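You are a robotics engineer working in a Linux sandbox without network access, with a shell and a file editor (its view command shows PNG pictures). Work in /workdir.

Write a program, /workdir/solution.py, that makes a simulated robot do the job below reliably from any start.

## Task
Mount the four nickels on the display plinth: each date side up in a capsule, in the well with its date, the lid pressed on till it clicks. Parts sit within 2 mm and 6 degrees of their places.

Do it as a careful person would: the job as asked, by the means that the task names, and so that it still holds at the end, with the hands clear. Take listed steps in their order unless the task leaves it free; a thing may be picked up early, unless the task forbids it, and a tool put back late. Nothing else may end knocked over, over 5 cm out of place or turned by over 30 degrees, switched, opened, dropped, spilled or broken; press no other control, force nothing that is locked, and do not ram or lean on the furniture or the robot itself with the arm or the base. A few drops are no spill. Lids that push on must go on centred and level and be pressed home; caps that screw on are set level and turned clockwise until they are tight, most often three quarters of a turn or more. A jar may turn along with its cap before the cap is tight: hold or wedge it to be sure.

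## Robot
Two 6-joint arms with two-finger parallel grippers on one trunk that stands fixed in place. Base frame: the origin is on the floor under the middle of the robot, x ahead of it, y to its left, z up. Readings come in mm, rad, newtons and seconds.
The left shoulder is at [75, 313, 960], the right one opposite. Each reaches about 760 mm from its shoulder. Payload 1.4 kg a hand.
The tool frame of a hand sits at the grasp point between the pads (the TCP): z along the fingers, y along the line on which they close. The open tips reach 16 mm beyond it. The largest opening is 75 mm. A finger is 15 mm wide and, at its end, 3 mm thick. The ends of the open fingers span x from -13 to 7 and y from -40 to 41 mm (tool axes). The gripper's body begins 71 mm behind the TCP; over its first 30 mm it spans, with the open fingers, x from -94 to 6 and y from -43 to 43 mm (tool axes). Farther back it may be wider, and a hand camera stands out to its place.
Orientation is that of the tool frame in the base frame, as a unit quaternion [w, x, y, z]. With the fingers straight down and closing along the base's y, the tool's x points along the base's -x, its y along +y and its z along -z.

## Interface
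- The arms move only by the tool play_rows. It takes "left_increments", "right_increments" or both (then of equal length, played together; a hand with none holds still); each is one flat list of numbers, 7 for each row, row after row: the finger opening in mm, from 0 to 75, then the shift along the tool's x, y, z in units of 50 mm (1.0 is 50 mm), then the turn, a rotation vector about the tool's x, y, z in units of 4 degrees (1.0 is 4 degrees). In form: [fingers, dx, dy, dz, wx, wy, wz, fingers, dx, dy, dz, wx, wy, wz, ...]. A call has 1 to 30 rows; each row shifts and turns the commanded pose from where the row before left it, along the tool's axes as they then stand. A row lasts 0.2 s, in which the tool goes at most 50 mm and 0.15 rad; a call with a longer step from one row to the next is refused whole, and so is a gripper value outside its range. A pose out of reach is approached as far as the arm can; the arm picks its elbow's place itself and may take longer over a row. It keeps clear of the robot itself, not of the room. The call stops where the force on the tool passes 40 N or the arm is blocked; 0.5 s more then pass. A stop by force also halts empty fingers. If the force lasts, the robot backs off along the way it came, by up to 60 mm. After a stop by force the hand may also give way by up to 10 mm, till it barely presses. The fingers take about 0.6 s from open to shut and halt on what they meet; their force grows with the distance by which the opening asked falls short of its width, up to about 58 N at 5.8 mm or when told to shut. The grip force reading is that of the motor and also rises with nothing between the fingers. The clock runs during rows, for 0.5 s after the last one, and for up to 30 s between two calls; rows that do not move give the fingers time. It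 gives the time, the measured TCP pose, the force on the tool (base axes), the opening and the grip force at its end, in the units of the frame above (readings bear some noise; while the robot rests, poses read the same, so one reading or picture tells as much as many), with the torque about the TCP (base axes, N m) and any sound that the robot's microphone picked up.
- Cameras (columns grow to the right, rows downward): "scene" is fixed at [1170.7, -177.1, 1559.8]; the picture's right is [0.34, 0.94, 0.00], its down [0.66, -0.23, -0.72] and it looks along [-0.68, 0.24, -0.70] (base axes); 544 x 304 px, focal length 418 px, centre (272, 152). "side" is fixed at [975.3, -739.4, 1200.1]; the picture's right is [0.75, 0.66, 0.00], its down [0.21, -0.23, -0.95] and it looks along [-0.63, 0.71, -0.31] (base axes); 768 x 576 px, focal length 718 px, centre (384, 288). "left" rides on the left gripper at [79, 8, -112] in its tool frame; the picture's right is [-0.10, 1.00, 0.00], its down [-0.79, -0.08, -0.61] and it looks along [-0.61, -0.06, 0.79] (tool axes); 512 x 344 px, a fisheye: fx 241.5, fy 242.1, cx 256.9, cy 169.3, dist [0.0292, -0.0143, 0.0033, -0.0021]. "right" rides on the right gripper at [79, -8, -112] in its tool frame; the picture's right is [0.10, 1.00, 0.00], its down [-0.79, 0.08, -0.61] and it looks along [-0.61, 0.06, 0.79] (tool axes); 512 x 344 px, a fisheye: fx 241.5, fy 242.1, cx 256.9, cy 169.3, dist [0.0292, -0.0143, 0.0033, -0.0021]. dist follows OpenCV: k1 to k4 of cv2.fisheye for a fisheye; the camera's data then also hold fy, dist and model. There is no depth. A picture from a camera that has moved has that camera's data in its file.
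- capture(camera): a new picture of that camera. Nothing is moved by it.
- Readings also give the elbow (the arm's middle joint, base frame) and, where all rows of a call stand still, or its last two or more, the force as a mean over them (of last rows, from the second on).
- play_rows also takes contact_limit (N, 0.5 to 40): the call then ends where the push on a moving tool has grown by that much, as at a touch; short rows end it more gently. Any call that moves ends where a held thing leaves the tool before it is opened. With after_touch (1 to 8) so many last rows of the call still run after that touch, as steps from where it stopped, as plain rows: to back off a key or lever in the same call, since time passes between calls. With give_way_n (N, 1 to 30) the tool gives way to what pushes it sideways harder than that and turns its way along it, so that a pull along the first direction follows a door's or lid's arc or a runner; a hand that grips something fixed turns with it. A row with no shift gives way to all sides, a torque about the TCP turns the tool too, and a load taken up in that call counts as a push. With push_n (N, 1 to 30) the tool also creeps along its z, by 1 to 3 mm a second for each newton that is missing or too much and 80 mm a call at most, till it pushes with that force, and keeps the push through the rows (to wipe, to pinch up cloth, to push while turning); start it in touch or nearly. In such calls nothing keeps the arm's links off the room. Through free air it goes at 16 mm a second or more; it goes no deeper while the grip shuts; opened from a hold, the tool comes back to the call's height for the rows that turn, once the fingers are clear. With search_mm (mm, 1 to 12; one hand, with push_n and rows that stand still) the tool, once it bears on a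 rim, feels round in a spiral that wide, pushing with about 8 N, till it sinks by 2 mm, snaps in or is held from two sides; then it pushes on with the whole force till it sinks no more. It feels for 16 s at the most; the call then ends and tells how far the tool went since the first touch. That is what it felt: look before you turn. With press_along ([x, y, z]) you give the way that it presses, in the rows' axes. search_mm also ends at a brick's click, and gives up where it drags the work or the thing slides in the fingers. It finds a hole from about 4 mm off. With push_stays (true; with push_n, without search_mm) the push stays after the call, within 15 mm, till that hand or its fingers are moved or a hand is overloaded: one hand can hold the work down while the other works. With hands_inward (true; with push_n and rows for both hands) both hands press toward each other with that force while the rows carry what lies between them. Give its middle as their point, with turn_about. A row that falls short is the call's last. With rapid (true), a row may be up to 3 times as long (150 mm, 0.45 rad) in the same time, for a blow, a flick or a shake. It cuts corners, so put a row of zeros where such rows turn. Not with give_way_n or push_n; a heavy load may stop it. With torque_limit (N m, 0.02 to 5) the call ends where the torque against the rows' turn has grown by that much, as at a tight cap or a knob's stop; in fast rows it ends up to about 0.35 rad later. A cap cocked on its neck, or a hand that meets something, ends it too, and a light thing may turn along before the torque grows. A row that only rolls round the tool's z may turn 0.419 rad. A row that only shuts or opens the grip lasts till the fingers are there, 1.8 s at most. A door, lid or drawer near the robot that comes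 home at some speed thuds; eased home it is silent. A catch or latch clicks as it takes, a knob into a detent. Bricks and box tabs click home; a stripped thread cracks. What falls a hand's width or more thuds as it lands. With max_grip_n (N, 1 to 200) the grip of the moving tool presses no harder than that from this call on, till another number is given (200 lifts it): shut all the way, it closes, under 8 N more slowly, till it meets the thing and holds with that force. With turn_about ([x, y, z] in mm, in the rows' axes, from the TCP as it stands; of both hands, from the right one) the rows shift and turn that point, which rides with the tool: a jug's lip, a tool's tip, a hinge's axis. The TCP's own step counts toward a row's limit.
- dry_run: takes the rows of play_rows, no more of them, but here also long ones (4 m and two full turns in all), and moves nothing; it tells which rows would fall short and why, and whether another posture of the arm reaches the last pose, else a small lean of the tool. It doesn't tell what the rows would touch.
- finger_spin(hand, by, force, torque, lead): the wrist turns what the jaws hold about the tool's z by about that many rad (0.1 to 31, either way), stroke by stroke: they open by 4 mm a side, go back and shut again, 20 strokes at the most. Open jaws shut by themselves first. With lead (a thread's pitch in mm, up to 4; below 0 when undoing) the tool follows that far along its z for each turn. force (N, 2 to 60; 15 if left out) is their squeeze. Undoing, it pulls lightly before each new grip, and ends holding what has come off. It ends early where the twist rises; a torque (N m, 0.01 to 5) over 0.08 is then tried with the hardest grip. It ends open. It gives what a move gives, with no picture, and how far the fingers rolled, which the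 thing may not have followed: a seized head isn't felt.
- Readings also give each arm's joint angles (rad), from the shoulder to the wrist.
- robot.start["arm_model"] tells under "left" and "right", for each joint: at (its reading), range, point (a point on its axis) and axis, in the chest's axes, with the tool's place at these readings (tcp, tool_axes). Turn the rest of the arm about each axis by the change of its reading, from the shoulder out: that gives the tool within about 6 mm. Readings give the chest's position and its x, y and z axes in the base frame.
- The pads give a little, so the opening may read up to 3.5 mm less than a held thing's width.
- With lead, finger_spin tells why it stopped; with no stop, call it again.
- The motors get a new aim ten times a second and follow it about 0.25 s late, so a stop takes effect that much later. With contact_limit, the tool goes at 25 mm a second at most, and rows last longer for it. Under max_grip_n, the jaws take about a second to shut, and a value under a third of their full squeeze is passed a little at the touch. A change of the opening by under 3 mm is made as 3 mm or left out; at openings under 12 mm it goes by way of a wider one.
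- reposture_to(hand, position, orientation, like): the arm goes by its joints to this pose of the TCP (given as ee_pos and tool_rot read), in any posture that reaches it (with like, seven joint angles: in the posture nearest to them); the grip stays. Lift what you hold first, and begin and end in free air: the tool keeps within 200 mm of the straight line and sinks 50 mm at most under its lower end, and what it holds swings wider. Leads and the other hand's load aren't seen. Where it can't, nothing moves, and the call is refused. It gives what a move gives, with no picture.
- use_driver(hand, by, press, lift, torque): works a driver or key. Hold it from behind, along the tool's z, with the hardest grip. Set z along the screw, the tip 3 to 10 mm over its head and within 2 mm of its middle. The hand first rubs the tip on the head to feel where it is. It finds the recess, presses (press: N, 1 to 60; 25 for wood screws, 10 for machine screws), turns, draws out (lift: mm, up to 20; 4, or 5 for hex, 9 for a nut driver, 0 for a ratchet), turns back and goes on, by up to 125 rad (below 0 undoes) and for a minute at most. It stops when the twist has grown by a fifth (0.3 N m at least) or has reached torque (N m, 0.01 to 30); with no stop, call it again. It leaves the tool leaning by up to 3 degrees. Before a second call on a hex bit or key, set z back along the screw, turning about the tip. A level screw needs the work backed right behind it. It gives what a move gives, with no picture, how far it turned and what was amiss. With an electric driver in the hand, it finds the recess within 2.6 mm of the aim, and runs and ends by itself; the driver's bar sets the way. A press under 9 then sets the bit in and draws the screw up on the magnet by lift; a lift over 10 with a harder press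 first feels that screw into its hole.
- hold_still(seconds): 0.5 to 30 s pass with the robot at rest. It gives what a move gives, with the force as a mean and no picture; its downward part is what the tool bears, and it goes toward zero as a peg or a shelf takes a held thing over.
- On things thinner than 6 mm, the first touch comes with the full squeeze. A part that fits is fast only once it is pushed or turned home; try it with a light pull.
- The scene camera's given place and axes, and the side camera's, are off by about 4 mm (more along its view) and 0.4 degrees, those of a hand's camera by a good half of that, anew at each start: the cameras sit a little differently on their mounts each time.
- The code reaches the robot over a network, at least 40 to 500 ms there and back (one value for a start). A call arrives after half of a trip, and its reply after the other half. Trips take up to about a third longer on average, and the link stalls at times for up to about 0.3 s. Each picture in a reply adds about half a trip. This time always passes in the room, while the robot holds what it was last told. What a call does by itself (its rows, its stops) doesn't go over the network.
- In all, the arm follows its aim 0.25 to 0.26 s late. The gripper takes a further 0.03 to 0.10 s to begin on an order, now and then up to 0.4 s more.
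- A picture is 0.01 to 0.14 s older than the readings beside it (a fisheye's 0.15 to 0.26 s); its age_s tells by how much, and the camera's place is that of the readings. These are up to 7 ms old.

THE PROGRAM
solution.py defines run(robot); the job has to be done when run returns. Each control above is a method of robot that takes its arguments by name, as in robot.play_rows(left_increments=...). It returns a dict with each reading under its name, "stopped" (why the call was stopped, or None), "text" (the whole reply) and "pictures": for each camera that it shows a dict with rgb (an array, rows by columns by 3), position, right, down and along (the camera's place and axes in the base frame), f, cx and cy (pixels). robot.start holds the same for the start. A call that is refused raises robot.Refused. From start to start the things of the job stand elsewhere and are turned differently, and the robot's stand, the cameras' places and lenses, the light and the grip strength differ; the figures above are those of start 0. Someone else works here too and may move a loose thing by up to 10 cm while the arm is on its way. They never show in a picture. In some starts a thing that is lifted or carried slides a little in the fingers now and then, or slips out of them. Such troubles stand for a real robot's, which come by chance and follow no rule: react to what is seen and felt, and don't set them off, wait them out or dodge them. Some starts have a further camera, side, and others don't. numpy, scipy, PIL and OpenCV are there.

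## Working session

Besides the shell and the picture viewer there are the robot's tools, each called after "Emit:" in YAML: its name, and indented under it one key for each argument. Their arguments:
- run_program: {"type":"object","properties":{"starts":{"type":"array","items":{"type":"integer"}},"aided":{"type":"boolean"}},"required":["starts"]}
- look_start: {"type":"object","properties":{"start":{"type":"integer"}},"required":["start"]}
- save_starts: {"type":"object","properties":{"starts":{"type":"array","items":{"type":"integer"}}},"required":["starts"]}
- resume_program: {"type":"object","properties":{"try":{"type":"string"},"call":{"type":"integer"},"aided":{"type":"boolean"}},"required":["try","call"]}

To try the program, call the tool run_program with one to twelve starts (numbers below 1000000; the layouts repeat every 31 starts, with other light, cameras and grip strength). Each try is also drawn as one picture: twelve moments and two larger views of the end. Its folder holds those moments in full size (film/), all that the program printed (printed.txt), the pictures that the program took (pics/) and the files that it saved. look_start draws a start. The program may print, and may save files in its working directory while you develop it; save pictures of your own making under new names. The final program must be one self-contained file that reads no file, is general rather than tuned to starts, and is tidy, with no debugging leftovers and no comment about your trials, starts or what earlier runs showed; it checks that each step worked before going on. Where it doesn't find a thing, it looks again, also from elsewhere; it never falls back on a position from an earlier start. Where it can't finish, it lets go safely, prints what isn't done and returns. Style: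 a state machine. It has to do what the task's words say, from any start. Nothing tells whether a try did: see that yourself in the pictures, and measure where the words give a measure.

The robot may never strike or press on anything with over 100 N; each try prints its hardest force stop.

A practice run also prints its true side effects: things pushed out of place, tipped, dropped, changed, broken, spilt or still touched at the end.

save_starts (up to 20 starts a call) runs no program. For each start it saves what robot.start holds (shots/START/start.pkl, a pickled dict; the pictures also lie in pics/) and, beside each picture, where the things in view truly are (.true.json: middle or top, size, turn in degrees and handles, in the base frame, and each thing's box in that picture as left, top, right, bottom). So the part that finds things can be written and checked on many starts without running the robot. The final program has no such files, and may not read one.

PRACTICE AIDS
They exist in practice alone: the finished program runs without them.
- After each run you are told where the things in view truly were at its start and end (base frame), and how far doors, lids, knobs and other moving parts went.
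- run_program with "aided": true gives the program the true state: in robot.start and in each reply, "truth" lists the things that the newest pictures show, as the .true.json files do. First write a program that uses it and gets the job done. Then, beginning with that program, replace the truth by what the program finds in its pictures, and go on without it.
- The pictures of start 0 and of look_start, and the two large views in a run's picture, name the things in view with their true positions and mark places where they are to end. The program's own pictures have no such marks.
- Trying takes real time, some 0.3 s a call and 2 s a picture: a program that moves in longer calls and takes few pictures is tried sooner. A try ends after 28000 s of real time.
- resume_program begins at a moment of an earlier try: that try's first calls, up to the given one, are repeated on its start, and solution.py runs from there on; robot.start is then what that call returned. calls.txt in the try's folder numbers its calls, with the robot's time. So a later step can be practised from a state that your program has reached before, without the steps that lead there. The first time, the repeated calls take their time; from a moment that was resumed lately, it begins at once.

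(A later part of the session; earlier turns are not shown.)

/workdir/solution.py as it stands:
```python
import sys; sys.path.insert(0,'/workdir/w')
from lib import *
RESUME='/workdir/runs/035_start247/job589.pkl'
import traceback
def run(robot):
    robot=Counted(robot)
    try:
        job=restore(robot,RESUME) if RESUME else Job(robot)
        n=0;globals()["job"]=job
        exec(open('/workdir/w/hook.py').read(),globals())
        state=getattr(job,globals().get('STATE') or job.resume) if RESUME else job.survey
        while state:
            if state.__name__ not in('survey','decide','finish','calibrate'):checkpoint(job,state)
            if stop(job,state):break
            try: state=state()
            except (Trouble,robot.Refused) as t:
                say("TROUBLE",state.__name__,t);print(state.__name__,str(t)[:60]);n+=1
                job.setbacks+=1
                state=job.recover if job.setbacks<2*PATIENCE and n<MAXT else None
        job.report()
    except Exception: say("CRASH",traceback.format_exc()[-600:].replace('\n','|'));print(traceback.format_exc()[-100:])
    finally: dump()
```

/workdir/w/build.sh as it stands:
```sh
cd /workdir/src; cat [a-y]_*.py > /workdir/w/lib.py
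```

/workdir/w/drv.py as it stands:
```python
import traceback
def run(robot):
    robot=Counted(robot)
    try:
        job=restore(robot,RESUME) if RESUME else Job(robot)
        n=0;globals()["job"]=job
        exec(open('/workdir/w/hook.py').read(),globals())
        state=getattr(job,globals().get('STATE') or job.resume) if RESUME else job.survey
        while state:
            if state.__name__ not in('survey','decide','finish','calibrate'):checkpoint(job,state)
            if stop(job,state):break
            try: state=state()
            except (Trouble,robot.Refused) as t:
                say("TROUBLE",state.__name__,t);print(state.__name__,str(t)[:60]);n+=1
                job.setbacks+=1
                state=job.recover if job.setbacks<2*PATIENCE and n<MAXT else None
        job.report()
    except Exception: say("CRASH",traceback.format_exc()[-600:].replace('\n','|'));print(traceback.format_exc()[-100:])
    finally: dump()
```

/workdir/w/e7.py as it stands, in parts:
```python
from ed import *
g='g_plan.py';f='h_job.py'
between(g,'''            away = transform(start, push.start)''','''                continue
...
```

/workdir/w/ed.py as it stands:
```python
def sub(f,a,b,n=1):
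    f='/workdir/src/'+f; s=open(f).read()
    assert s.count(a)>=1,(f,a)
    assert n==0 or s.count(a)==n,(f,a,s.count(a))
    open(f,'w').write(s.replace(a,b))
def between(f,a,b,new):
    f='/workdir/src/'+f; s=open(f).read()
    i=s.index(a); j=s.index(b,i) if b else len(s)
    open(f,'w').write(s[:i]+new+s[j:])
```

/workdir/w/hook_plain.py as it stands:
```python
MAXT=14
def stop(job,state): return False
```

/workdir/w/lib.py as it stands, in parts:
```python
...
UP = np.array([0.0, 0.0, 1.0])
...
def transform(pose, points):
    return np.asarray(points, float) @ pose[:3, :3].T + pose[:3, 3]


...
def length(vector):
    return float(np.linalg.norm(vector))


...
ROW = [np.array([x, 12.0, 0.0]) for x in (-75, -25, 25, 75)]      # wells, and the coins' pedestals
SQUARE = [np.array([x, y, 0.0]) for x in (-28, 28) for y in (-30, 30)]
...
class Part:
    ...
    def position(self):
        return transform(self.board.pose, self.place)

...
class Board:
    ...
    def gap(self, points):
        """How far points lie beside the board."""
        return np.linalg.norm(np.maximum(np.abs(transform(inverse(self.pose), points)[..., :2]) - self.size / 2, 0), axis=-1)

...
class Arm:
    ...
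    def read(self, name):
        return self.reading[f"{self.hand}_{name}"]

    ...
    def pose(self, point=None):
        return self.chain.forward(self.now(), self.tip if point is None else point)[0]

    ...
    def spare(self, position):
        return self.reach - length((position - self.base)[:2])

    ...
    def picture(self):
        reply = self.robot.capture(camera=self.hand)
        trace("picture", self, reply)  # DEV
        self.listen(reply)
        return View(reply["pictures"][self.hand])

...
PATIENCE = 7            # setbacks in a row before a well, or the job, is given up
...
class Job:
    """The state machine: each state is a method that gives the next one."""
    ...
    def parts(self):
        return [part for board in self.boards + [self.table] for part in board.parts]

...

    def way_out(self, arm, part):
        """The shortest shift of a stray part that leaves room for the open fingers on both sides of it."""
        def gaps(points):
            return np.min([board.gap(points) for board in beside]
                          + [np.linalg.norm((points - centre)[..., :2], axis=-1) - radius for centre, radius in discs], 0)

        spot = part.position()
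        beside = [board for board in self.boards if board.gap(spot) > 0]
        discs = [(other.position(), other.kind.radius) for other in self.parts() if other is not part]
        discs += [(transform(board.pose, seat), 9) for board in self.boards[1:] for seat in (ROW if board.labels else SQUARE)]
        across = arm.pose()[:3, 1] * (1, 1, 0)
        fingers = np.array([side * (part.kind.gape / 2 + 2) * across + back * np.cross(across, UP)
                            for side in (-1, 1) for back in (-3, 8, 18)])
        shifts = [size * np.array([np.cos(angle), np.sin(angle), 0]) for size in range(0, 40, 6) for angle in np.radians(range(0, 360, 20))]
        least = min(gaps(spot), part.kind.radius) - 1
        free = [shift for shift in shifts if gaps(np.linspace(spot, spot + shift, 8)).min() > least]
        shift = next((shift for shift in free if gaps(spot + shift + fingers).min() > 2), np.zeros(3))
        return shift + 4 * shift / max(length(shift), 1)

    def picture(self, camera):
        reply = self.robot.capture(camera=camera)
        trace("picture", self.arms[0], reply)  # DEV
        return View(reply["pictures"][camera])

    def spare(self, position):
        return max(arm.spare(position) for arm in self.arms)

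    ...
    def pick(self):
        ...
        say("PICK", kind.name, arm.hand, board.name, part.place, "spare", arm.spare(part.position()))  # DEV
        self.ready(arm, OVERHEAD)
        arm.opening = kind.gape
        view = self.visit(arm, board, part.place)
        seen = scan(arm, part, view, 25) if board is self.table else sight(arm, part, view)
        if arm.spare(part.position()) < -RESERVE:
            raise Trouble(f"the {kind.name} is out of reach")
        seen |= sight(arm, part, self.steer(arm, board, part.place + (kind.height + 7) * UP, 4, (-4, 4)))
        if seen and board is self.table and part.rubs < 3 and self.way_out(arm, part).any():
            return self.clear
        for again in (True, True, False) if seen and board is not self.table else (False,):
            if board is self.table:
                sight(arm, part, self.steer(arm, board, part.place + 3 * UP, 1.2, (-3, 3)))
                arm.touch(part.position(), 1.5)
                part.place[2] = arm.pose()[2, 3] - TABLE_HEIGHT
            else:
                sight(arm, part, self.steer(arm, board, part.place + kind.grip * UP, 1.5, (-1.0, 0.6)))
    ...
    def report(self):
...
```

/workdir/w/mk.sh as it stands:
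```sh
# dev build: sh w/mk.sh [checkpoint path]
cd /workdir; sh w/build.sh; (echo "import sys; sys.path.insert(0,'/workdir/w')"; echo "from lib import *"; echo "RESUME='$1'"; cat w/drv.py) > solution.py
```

```bash
cd /workdir; cat src/g_plan.py src/y_dev.py; cat w/e.sh w/f.sh w/ev.py
```

```text
# ------------------------------------------------------------------ where to slide the plinth when a well is out of reach
# Poses are (x, y, yaw) as the scene camera sees them.

GYRATION = 80.0         # turns the plinth's yaw into a length
ALLOWED_SHIFT, ALLOWED_TURN = 50.0, np.radians(30)
COMFORT = 12.0          # a margin beyond which nothing is gained
FRICTION_RADIUS = 83.0  # the larger, the less a push off its middle turns the plinth
STROKE = 10.0           # of the plinth, between two looks
CELL, SHIFT_CELLS, RIM_CELLS, TURNS = 4.0, 48, 30, np.radians(np.arange(-93, 94, 3))


def leeway(home, x, y, yaw):
    """How far a pose lies inside what still counts as the plinth's own place."""
    return np.minimum(ALLOWED_SHIFT - np.hypot(x - home[0], y - home[1]),
                      GYRATION * (ALLOWED_TURN - np.abs(wrap(yaw - home[2]))))


def astray(home, x, y, yaw):
    """A measure of how far a pose is from home that weighs most what exceeds the allowance."""
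    return np.hypot(np.hypot(x - home[0], y - home[1]), GYRATION * wrap(yaw - home[2])) - np.minimum(leeway(home, x, y, yaw), COMFORT)


def apart(pose, other):
    gap = difference(pose, other)
    return length((*gap[:2], GYRATION * gap[5]))


class Need:
    """What a slide is for: to bring each of some seats into a circle of easy reach."""

    def __init__(self, seats, circles):
        self.seats, self.circles = seats, circles

    def margin(self, x, y, yaw):
        margin = COMFORT
        for seat in self.seats:
            spot = x + 1j * y + np.exp(1j * yaw) * complex(*seat[:2])
            margin = np.minimum(margin, np.max([radius - np.abs(spot - complex(*centre)) for centre, radius in self.circles], 0))
        return margin


class Room:
    """The free table around the plinth: where there is no board and the picture shows no sharp edge."""

    def __init__(self, view, poses):
        plinth, self.start = next((board, flat(pose)) for board, pose in poses.items() if board.name == "plinth")
        view = View(view.lens)
        self.middle = SHIFT_CELLS + RIM_CELLS
        axis = np.arange(-self.middle, self.middle + 1) * CELL
        ground = np.stack(np.meshgrid(axis + self.start[0], axis + self.start[1], TABLE_HEIGHT, indexing="ij"), -1)[:, :, 0]
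        taken = np.zeros(ground.shape[:2], bool)
        for board, pose in poses.items():
            view.hide(transform(inverse(view.pose) @ pose, board.hull()), 6)
            if board is not plinth:
                taken |= (np.abs(transform(inverse(pose), ground)[..., :2]) < board.size / 2).all(-1)
        pixels = view.project(transform(inverse(view.pose), ground))
        shade = cv2.GaussianBlur(np.log(view.sample(pixels) + 30), (0, 0), 0.8)
        taken |= (np.hypot(*np.gradient(shade, axis=(0, 1))).max(2) > 0.16) & view.shows(pixels)
        self.gap = np.maximum(ndimage.distance_transform_edt(~taken) - 0.5, 0) * CELL
        self.rim = polyline(np.array(plinth.hull())[[0, 2, 6, 4, 0]], ANY, 0, spacing=7, inset=0)[:, :3]

    def gap_at(self, points):
        cells = ((points[..., :2] - self.start[:2]) / CELL).round().astype(int) + self.middle
        return self.gap[tuple(np.clip(cells, 0, 2 * self.middle).T)]

    def clearance(self, pose):
        return self.gap_at(transform(pose, self.rim)).min()

    def best_pose(self, need, home):
        """The margin and the pose, at the end of a free straight slide, that meets a need best and nearest to home."""
        side = 2 * SHIFT_CELLS + 1
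        gaps = np.full((len(TURNS), side, side), np.inf)
        for layer, turn in zip(gaps, TURNS):
            for i, j in (transform(frame(turn=(self.start[2] + turn) * UP), self.rim)[:, :2] / CELL).round().astype(int):
                np.minimum(layer, self.gap[RIM_CELLS + i:, RIM_CELLS + j:][:side, :side], out=layer)
        origin = np.array([len(TURNS) // 2, SHIFT_CELLS, SHIFT_CELLS])[:, None]
        steps = np.indices(gaps.shape).reshape(3, -1) - origin
        x, y, yaw = self.start[:, None] + steps[[1, 2, 0]] * np.array([CELL, CELL, TURNS[1] - TURNS[0]])[:, None]
        margin = need.margin(x, y, yaw)
        wanted = np.clip(gaps[tuple(origin)], 3, COMFORT)
        for share in np.linspace(0, 1, 17)[1:]:
            gap = gaps[tuple(origin + (share * steps).round().astype(int))]
            margin = np.minimum(margin, np.where(gap > 0, COMFORT * gap / wanted, -np.inf))
        best = np.argmax(margin - 0.04 * astray(home, x, y, yaw))
        return margin[best], np.array([x[best], y[best], yaw[best]])

    def pushes_from(self, start, circles):
        """Every free push that an arm can make within its circle of reach: the arm, the push, its length and where it ends."""
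        least = min(2, self.clearance(start))
        for push, (arm, (centre, radius)) in itertools.product(PUSHES, circles.items()):
            spot = transform(start, push.start(start, centre))
            if push.outward(start, centre) < -0.6 or self.gap_at(spot) < 4 or length(spot[:2] - centre) > radius:
                continue
            for distance, motion in push.strokes:
                pose = start @ motion
                if length(transform(pose, push.place)[:2] - centre) > radius or self.clearance(pose) < least:
                    break
                yield arm, push, distance, pose

    def best_push(self, circles, home):
        """The first of the one or two pushes that bring the plinth nearest to home; None if none helps."""
        best = astray(home, *self.start) - 3, None
        for first in self.pushes_from(level(*self.start), circles):
            alone = astray(home, *flat(first[3]))
            ends = [astray(home, *flat(second[3])) + 15 for second in self.pushes_from(first[3], circles)]
            best = min(best, (min([alone] + ends) + 0.1 * (alone - astray(home, *self.start)), first), key=lambda option: option[0])
        return best[1]


class Pinch:
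    """A hold on the plinth: one finger in an empty well, the other on the outside, toward side."""

    def __init__(self, arm, seat, side, plinth):
        outer = np.where(side, side * np.r_[plinth.size / 2, 0], seat)
        inner = seat + WELL_RADIUS * side
        self.arm, self.side, self.width = arm, side, length(outer - inner)
        self.place, self.outside = (inner + outer) / 2 + (PLINTH_TOP - WELL_DEPTH) * UP, outer + 12 * side

    def stance(self, pose, tilt_degrees):
        """The stance that holds the plinth at pose, with some reach to spare; None if there is none."""
        away = (transform(pose, self.place) - self.arm.base) * (1, 1, 0)
        yaw = heading(away) + wrap(2 * (heading(pose[:3, :3] @ self.side) + np.pi / 2 - heading(away))) / 2
        return self.arm.stance_for(transform(pose, self.place) + 8 * away / length(away), yaw, tilt_degrees)


class Push:
    """A push with the shut fingertips, square to the plinth's side."""

    def __init__(self, place, inward):
        self.place, self.inward = np.array(place, float), np.array(inward, float)
        turn = np.cross(self.place, self.inward) / FRICTION_RADIUS ** 2
        self.twist = np.r_[self.inward, turn] / length(self.inward + np.cross(turn, self.place))
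        self.strokes = [(distance, self.motion(distance)) for distance in np.arange(15, 200, 15)]

    def outward(self, pose, base):
        """How much of the push leads away from an arm's base."""
        away = transform(pose, self.place)[:2] - base[:2]
        return (pose[:3, :3] @ self.inward)[:2] @ away / length(away)

    def start(self, pose, base):
        """Where the fingertips come down; farther off where the fingers will lean over the plinth."""
        return self.place - (14 + 28 * max(0, -self.outward(pose, base))) * self.inward

    def motion(self, distance):
        """How the plinth moves, in its own frame, while the fingertips go a distance."""
        shift, turn = distance * self.twist[:3], distance * self.twist[3:]
        return frame(transform(frame(turn=turn / 2), shift) * np.sinc(turn[2] / (2 * np.pi)), turn)


PUSHES = [Push((x, 40 * side, 0), (0, -side, 0)) for side in (-1, 1) for x in np.linspace(-88, 88, 9)] + [
    Push((105 * side, y, 0), (-side, 0, 0)) for side in (-1, 1) for y in (-22, 0, 22)]


# DEV-BEGIN
import pickle
np.set_printoptions(precision=2, suppress=True, linewidth=220)
LOG = []
OUT = []
TRUTH = [None]


class Fatal(Exception):
    pass


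def say(*words):
    OUT.append(" ".join(str(np.round(w, 2)) if isinstance(w, (float, np.ndarray)) else str(w) for w in words))


def trace(kind, arm, *more):
    r = arm.reading
    entry = dict(kind=kind, hand=arm.hand, aim=arm.aim.copy(), q=arm.joints(), bias=arm.bias.copy(), mount=arm.mount, tool=arm.pose((0, 0, 0)),
                 opening=arm.read("opening"), t=r["time_s"], trim=arm.trim.copy())
    if kind in ("play", "reposture"):
        extra = [l for l in r["text"].split("\n") if not l.startswith(("left_", "right_", "chest", "time_s")) and "joints allow" not in l]
        say(" ", kind, arm.hand[0], r["time_s"], "tip", arm.pose()[:3, 3], "lag", (1e3 * (arm.aim - arm.joints())).round(1), "F", arm.read("contact_force"),
            "op", arm.read("opening"), arm.read("finger_force"), r["stopped"] or "", *extra)
    elif kind == "picture":
        entry["reply"] = more[0]
        TRUTH[:] = [more[0].get("truth")]
        entry["n"] = sum(e["kind"] == "picture" for e in LOG)
        say("  picture", entry["n"])
    elif kind == "locate":
        entry.update(board=more[0].name, pose=more[0].pose.copy(), edges=more[0].edges(), held=arm.held and arm.held.kind.name, held_at=arm.held_at)
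        say("  locate", more[0].name, more[1].count, more[1].share, more[1].state[:3], np.degrees(more[1].state[3:6]), more[1].state[6:10])
    elif kind in ("sight", "held"):
        entry.update(part=more[0].kind.name, place=more[0].place.copy(), pose=more[0].board.pose.copy(), held_at=arm.held_at, tilt=arm.stance.tilt)
        say("  " + kind, more[0].kind.name, more[1].count, more[1].share, more[1].state[:2], more[1].state[8:10], "->", more[0].place + more[1].state[:3])
    elif kind == "calibrate":
        say("  calibrate", more[0].share, more[0].state[:3], more[0].state[6])
    LOG.append(entry)


def truth(part):
    """(dz, tilt) of the true thing of the part's kind nearest to where it is believed to be, and its offset from the plinth's well."""
    t = TRUTH[0]
    if not t:
        return ""
    t = t["things"] if isinstance(t, dict) else t
    key = {"capsule": "coin capsule", "coin": "nickel", "lid": "capsule lid"}[part.kind.name]
    c = [x for x in t if key in x["name"]]
    if not c:
        return "truth: none"
    x = min(c, key=lambda x: length(x["centre"] - part.position()))
    if part.board.name == "table":
        return f"truth {x['name']} {x['centre']} tilt {x.get('tilt')}"
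    p = [x for x in t if x["name"] == "display plinth"]
    o = ""
    if p and part.board.name == "plinth":
        o = (transform(inverse(level(*p[0]["centre"][:2], np.radians(p[0]["yaw"]))), x["centre"]) - min(ROW, key=lambda r: length(r - part.place)))[:2].round(1)
    return f"truth {x['name']} z {x['centre'][2] - 760} tilt {x.get('tilt')} {o}"


INJECT = []


def inject(job):
    """Test faults: an offset of the release, or a drop at a share of the way."""
    e = job.errand
    if not INJECT or e.board is not job.plinth:
        return 0
    what = INJECT.pop(0)
    say("INJECT", what)
    if what is None:
        return 0
    if what[0] == "drop":
        a = e.arm
        goal = transform(e.board.pose, e.place + (what[2], what[3], 0))
        a.travel(a.pose()[:3, 3] * (1 - what[1]) + goal * what[1], CARRY_HEIGHT)
        a.grip(e.part.kind.gape)
        raise Trouble("dropped for a test")
    return np.r_[what, 0]


class Counted:
    """The robot, with its calls counted for checkpoints."""
    def __init__(self, robot):
        self.robot, self.start, self.Refused, self.calls = robot, robot.start, robot.Refused, 0

    def __getattr__(self, name):
        if name.startswith("__"):
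        def call(**k):
            self.calls += 1
            return getattr(self.robot, name)(**k)
        return call

    def __reduce__(self):
        return (int, (self.calls,))


def checkpoint(job, state=None):
    if isinstance(job.robot, Counted):
        say("@", job.robot.calls, state and state.__name__)
        job.resume = state and state.__name__
        pickle.dump(job, open(f"job{job.robot.calls}.pkl", "wb"))


def restore(robot, path):
    job = pickle.load(open(path, "rb"))
    robot.calls = job.robot
    for holder in [job] + job.arms:
        holder.robot = robot
    return job


def dump():
    for e in LOG:
        if "reply" in e:
            e["reply"] = dict(pictures={k: dict(p, rgb=cv2.imencode(".jpg", p["rgb"], [1, 97, cv2.IMWRITE_JPEG_SAMPLING_FACTOR, 0x111111])[1]) for k, p in e["reply"]["pictures"].items()},
                              truth=e["reply"].get("truth"))
    pickle.dump(LOG, open("log.pkl", "wb"))
    open("out.txt", "w").write("\n".join(OUT) + "\n")
# DEV-END
# events of a run: sh w/e.sh RUNPREFIX [pattern]
for d in /workdir/runs/$1*; do echo "== $d"; awk '/^  picture/{n=$2;next} /^@/{c=$2;next} /^MISS/{m++;l=$0;next} /^  (play|reposture)/{if($0~/stopped|heard/){sub(/lag.*\] F/,"F");print "   " substr($0,1,200)};next} /^  /{if($0~/^  (locate|sight|held|follow|calibrate|surprise|restless)/)next} {if(m){$0=$0 " (" m " " substr(l,5) ")"};m=0;gsub(/  +/," ");gsub(/\[ /,"[");print "@" c "/" n " " $0}' $d/out.txt | grep -a "${2:-.}" | cut -c1-220; done
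sh /workdir/w/e.sh $1 | grep -av "DECIDE\|  scan\|PICK [a-z]* [a-z]* \(cap\|coin\|lid\)\|PUT\|DATES\|INJECT None\|dropped for\|HELD.*z 2[01].0 tilt 0\|heard: snap\|^@.* TOW [0-9]" | sed 's/truth/T/;s/ spare.*//;s/np.float64//g;s/\(\.[0-9]\)[0-9]*/\1/g;s/coin capsule/cap/;s/capsule lid/lid/' | cut -c1-${2:-130}
# final state of runs from their logged truth
import sys,glob,pickle,numpy as np,re
for d in sorted(glob.glob(f'/workdir/runs/{sys.argv[1]}*')):
    L=pickle.load(open(d+'/log.pkl','rb'));T=[]
    for e in L:
        if e['kind']=='picture' and e['reply'].get('truth'):
            t=e['reply']['truth'];T.append(t['things'] if isinstance(t,dict) else t)
    best={}
    for t in T:
        p=[x for x in t if x['name']=='display plinth']
        if not p:continue
        a=np.radians(p[0]['yaw']);R=np.array([[np.cos(a),np.sin(a)],[-np.sin(a),np.cos(a)]])
        for x in t:
            k='cap' if x['name']=='coin capsule' else 'lid' if x['name']=='capsule lid' else x['name'][:3] if ' nickel' in x['name'] else None
            if not k:continue
            q=R@(np.array(x['centre'][:2])-p[0]['centre'][:2]);w=int(np.clip(round((q[0]+75)/50),0,3));o=np.hypot(q[0]+75-50*w,q[1]-12)
            if o<8:best[w,{'cap':0,'lid':2}.get(k,1)]=(k,o,x['centre'][2]-760,x.get('tilt'))
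    bad=[(k,v) for k,v in sorted(best.items()) if v[3] or v[1]>2.2 or v[2]!=(18,19,21)[k[1]]]
    print(d[-12:],len(best),[best.get((w,1),'-')[0] for w in range(4)],'max off %.1f'%max([v[1] for v in best.values()]+[0]),bad)
```

```bash
cd /workdir; ls runs | tail -15; sh w/f.sh 036 170 | head -60; cat w/mv.py; cat w/sh.py; cat w/ed.py
```

```text
033_start247
034_start312
034_start318
034_start321
034_start340
035_start222
035_start225
035_start235
035_start247
035_start324
035_start325
035_start330
035_start338
036_start225
037_start247
== /workdir/runs/036_start225
@239/0 SPOTS 0.4 [500. -48. 16.] [413. -258. 18.] [425. -198. 11.] [476. -12. 7.]
@239/1 FOUND [483.5 -44.4 2.8] T dark war nickel [494.0, -51.0, 761.0] tilt 0
@246/1 PICK coin right table [483.5 -44.4 2.8]
@250/4 RUB [16. 0. 0.] [15.9 -3.4 -1.0] (4 [-1.0 0.6 -1.1])
@256/4 PICK coin right table [493.0 -45.9 -2.0]
@261/7 RUB [-1.7 9.8 0. ] [-7.5 8.8 -0.6] (6 [0.1 0.9 -0.3])
@268/7 PICK coin right table [497.1 -38.9 -3.6]
@268/10 HELD [-1.9 0. 4.0] 0.0 T dark war nickel [507.0, -44.0, 761.0] tilt 0 (10 [-0.9 0.6 3.2])
@268/10 TROUBLE pick the coin is not gripped
@289/12 SPOTS 0.4 [521. -42. 13.] [527. -75. 8.] [599. -81. 11.] [566. -87. 9.]
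@289/13 FOUND [505.2 -37.9 3.5] T dark war nickel [515.0, -43.0, 761.0] tilt 0
@293/13 PICK coin right table [505.2 -37.9 3.5]
@297/16 RUB [-9.4 3.4 0. ] [-7.9 -0.0 -3.2] (6 [0.0 -0.4 -0.7])
@305/16 PICK coin right table [500.9 -37.7 2.7]
@305/18 TROUBLE pick the hand does not settle (8 [1.6 2.4 6.8])
@317/18 PICK coin right table [506.3 -39.5 1.6]
@317/20 TROUBLE pick the hand does not settle (9 [0.8 1.5 6.9])
@334/21 PICK coin right table [505.0 -38.4 0.7]
@334/23 TROUBLE pick the hand does not settle (22 [-0.1 -0.2 4.1])
@361/23 PICK coin right table [505.8 -39.3 2.4]
@361/26 HELD [0.0 0. 3.6] 0.0 T dark war nickel [513.0, -42.0, 761.0] tilt 0 (6 [-0.6 0.3 2.2])
@361/26 TROUBLE pick the coin is not gripped
# when did things truly move: python mv.py RUN regex
import sys,re,glob,pickle
L=pickle.load(open(sorted(glob.glob(f'/workdir/runs/{sys.argv[1]}*'),key=len)[0]+'/log.pkl','rb'));last={}
for e in L:
    if e['kind']=='picture' and e['reply'].get('truth'):
        t=e['reply']['truth'];t=t['things'] if isinstance(t,dict) else t
        for x in t:
            if re.search(sys.argv[2],x['name']):
                v=(*x['centre'],x['yaw'],x.get('tilt') or 0);o=last.get(x['name'])
                if o is None or max(abs(a-b) for a,b in zip(v,o))>1.5: print(e['n'],e['t'],x['name'],*[round(k) for k in v]);last[x['name']]=v
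# montage of logged pictures: python sh.py RUN crop scale cols idx...
import sys,glob,pickle,cv2,numpy as np
from off import load
L=[e for e in load(sys.argv[1]) if e['kind']=='picture']
crop={'full':(0,344,0,512),'top':(0,230,0,512),'tip':(85,185,197,317),'mid':(50,200,157,357)}[sys.argv[2]];sc=float(sys.argv[3]);cols=int(sys.argv[4]);T=[]
idx=[]
for a in sys.argv[5:]:
    idx+=list(range(*map(int,a.split(':')))) if ':' in a else [int(a)]
for i in idx:
    p=list(L[i]['reply']['pictures'].values())[0];im=cv2.resize(p['rgb'][crop[0]:crop[1],crop[2]:crop[3],::-1],None,fx=sc,fy=sc,interpolation=cv2.INTER_CUBIC)
    cv2.putText(im,str(i),(3,14),0,.5,(0,255,0));T.append(im)
while len(T)%cols:T.append(T[0]*0)
cv2.imwrite('/workdir/w/m.png',np.vstack([np.hstack(T[i:i+cols]) for i in range(0,len(T),cols)]))
def sub(f,a,b,n=1):
    f='/workdir/src/'+f; s=open(f).read()
    assert s.count(a)>=1,(f,a)
    assert n==0 or s.count(a)==n,(f,a,s.count(a))
    open(f,'w').write(s.replace(a,b))
def between(f,a,b,new):
    f='/workdir/src/'+f; s=open(f).read()
    i=s.index(a); j=s.index(b,i) if b else len(s)
    open(f,'w').write(s[:i]+new+s[j:])
```

```bash
cd /workdir/w; python sh.py 036 top 0.95 3 3 6 9 10 15 17 19 22 25; python mv.py 036 'dark|plinth|board|tray' | head -30
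```

```text
0 466.9 display plinth 592 -12 769 67 0
0 466.9 dark war nickel 494 -51 761 -75 0
0 466.9 capsule board 479 208 768 -107 0
0 466.9 lid board 524 -198 771 -122 0
0 466.9 find board 450 0 769 -90 0
5 544.5 dark war nickel 509 -50 761 -75 0
8 569.5 dark war nickel 507 -44 761 -74 0
11 466.9 dark war nickel 515 -43 761 -74 0
11 466.9 find board 444 1 769 -92 0
17 656.2 dark war nickel 513 -42 761 -74 0
19 686.5 display plinth 594 -12 769 67 0
```

View /workdir/w/m.png

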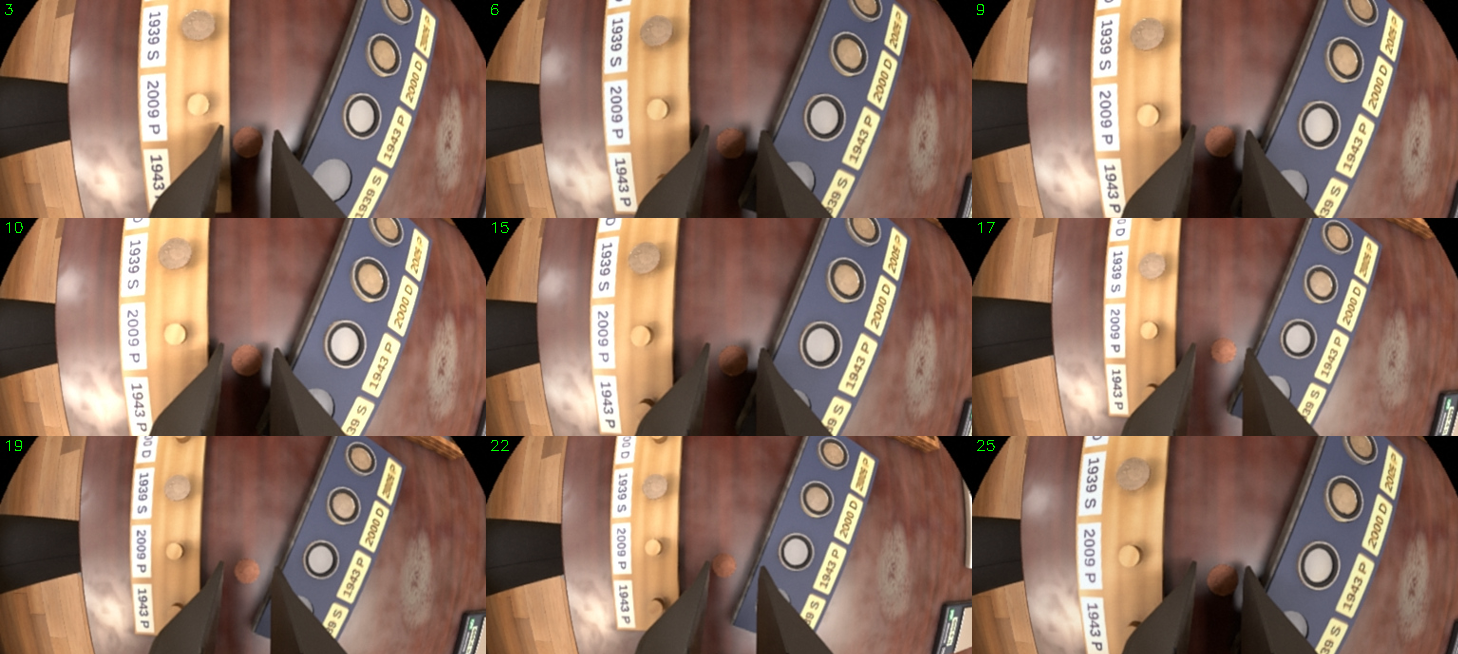

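```bash
cd /workdir/w; rm -rf src_037; cp -r ../src src_037; cat > e1.py <<'E'
from ed import *
between('h_job.py','    def way_out(self','    def picture(self, camera)','''    def way_out(self, arm, part):
        """The first stretch of a short way for a stray part to where the open fingers have room; zeros if they have it."""
        def gaps(points):
            return np.min([board.gap(points) for board in beside]
                          + [np.linalg.norm((points - centre)[..., :2], axis=-1) - radius for centre, radius in discs], 0)

        def merit(shift):
            return min(gaps(spot + shift + fingers).min(), 9) + min(arm.spare(spot + shift), 0) - 0.05 * length(shift) + 2 * (not shift.any())

        spot = part.position()
        beside = [board for board in self.boards if board.gap(spot) > 0]
        discs = [(other.position(), other.kind.radius) for other in self.parts() if other is not part]
        discs += [(transform(board.pose, seat), 9) for board in self.boards[1:] for seat in (ROW if board.labels else SQUARE)]
        across = arm.pose()[:3, 1] * (1, 1, 0)
        fingers = np.array([side * (part.kind.gape / 2 + 4) * across + back * np.cross(across, UP)
                            for side in (-1, 1) for back in (-10, 0, 15, 30)])
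        shifts = [size * np.array([np.cos(angle), np.sin(angle), 0]) for size in range(0, 90, 8) for angle in np.radians(range(0, 360, 15))]
        least = min(gaps(spot), part.kind.radius) - 1
        shift = max((shift for shift in shifts if gaps(np.linspace(spot, spot + shift, 12)).min() > least), key=merit)
        return shift * min(1.2, 40 / max(length(shift), 1))

''')
sub('h_job.py','part.rubs < 3','part.rubs < 4')
E
python e1.py; cat hook.py; sh mk.sh /workdir/runs/035_start225/job239.pkl; python lint.py lib.py
cat > final.py <<'E'
# builds the self-contained solution: python w/final.py [out]
import glob,sys,re
text=''.join(open(f).read() for f in sorted(glob.glob('/workdir/src/[a-xz]_*.py')))
text='\n'.join(l for l in text.split('\n') if not l.rstrip().endswith('# DEV'))
text=re.sub(r'\n\n\n(    [^\n])',r'\n\n\1',text)
text=re.sub(r'\n{4,}','\n\n\n',text)
open(sys.argv[1] if len(sys.argv)>1 else '/workdir/solution.py','w').write(text)
E
cat > ../src/z_run.py <<'E'


def run(robot):
    job = Job(robot)
    state = job.survey
    while state:
        try:
            state = state()
        except (Trouble, robot.Refused) as trouble:
            print(f"Setback in {state.__name__}: {trouble}")
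            job.setbacks += 1
            state = job.recover if job.setbacks < 2 * PATIENCE else None
    job.report()
E
python final.py /workdir/w/fin.py; python lint.py fin.py; wc fin.py
```

```text
MAXT=5
Part.rubs=0
def stop(job,state): return state.__name__=='pick' and job.errand.part.kind is LID
unknown attrs ['__name__', 'as_matrix', 'as_quat', 'as_rotvec', 'at', 'capture', 'lstsq', 'norm', 'pinv', 'play_rows', 'reposture_to', 'svd', 'write']
unused ['Fatal', 'Job', 'checkpoint', 'dump', 'recover', 'report', 'residual', 'resume', 'survey']
unknown attrs ['Refused', '__name__', 'as_matrix', 'as_quat', 'as_rotvec', 'at', 'capture', 'lstsq', 'norm', 'pinv', 'play_rows', 'reposture_to', 'svd']
unused ['run']
 1658 10172 86039 fin.py
```

Emit:
resume_program:
  try: "runs/035_start225"
  call: 239
  aided: true

```text
start 225: the program ran to its end; ended at 644 s after 67 calls; force stops 0; side effects: none; picture: runs/038_start225/film.png
truly, at the start (base frame, mm): display plinth middle [614.0, 29.0, 769.0], turned 9.0 degrees; coin capsule middle [458.0, 244.0, 780.0], turned -107.0 degrees; old nickel middle [462.0, 25.0, 780.0], turned -120.0 degrees; coin capsule middle [442.0, 190.0, 780.0], turned -107.0 degrees; dark war nickel middle [462.0, -75.0, 780.0], turned -95.0 degrees; coin capsule middle [516.0, 226.0, 780.0], turned -107.0 degrees; shiny nickel middle [462.0, 75.0, 780.0], turned -70.0 degrees; coin capsule middle [499.0, 173.0, 780.0], turned -107.0 degrees; modern nickel middle [462.0, -25.0, 780.0], turned -45.0 degrees; capsule lid middle [513.0, -158.0, 781.0], turned -122.0 degrees; capsule lid middle [483.0, -206.0, 781.0], turned -122.0 degrees; capsule lid middle [564.0, -190.0, 781.0], turned -122.0 degrees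; capsule lid middle [534.0, -238.0, 781.0], turned -122.0 degrees; find board middle [450.0, 0.0, 769.0], turned -90.0 degrees; lid board middle [524.0, -198.0, 771.0], turned -122.0 degrees; capsule board middle [479.0, 208.0, 768.0], turned -107.0 degrees
truly, at the end (base frame, mm): display plinth middle [592.0, -12.0, 769.0], turned 67.0 degrees; coin capsule middle [610.0, 62.0, 778.0], turned -120.0 degrees; old nickel middle [462.0, 25.0, 780.0], turned -120.0 degrees; coin capsule middle [591.0, 16.0, 778.0], turned -114.0 degrees; dark war nickel middle [570.0, -31.0, 779.0], turned -85.0 degrees; coin capsule middle [516.0, 226.0, 780.0], turned -107.0 degrees; shiny nickel middle [590.0, 16.0, 779.0], turned -65.0 degrees; coin capsule middle [570.0, -31.0, 778.0], turned -121.0 degrees; modern nickel middle [611.0, 62.0, 779.0], turned -27.0 degrees; capsule lid middle [513.0, -158.0, 781.0], turned -122.0 degrees; capsule lid middle [483.0, -206.0, 781.0], turned -122.0 degrees; capsule lid middle [564.0, -190.0, 781.0], turned -122.0 degrees; capsule lid middle [534.0, -238.0, 781.0], turned -122.0 degrees; find board middle [450.0, 0.0, 769.0], turned -90.0 degrees; lid board middle [524.0, -198.0, 771.0], turned -122.0 degrees; capsule board middle [479.0, 208.0, 768.0], turned -107.0 degrees
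Not done: well 1 has no capsule.
Not done: well 2 has no lid.
Not done: well 3 has no lid.
Not done: well 4 has no lid.
Not done: the plinth is not back in its place.
```

```bash
cd /workdir; sh w/f.sh 038 170 | head -60
```

```text
== /workdir/runs/038_start225
@239/0 SPOTS 0.4 [500. -48. 16.] [413. -258. 18.] [425. -198. 11.] [476. -12. 7.]
@239/1 FOUND [483.4 -44.7 2.9] T dark war nickel [494.0, -51.0, 761.0] tilt 0
@246/1 PICK coin right table [483.4 -44.7 2.9]
@250/4 RUB [10.3 38.6 0. ] [6.1 33.5 -1.9] (4 [0.0 -0.2 0.0])
@256/4 PICK coin right table [491.7 -19.8 -0.4]
@260/7 RUB [9.6 16.6 0. ] [8.5 13.9 1.1] (5 [-1.8 -0.2 0.1])
@267/7 PICK coin right table [499.4 -3.2 -5.3]
@273/11 RUB [-4.9 18.5 0. ] [-9.1 15.6 1.3] (4 [0.8 0.2 0.7])
@279/11 PICK coin right table [505.7 11.0 -3.0]
@279/14 HELD [-1.7 0. -0.0] 19.8 T dark war nickel [511.0, 6.0, 761.0] tilt 0 (4 [-0.8 0.0 -0.0])
@305/19  floor 1.0 0.3 (13 [0.3 0.5 0.4])
@305/19 CHECK coin True [-0.5 0.6 0. ] T dark war nickel z 19.0 tilt 0 [-1.1 0.8]
```

```bash
cd /workdir; cp w/hook_plain.py w/hook.py; sh w/mk.sh
```

```text
(no output)
```

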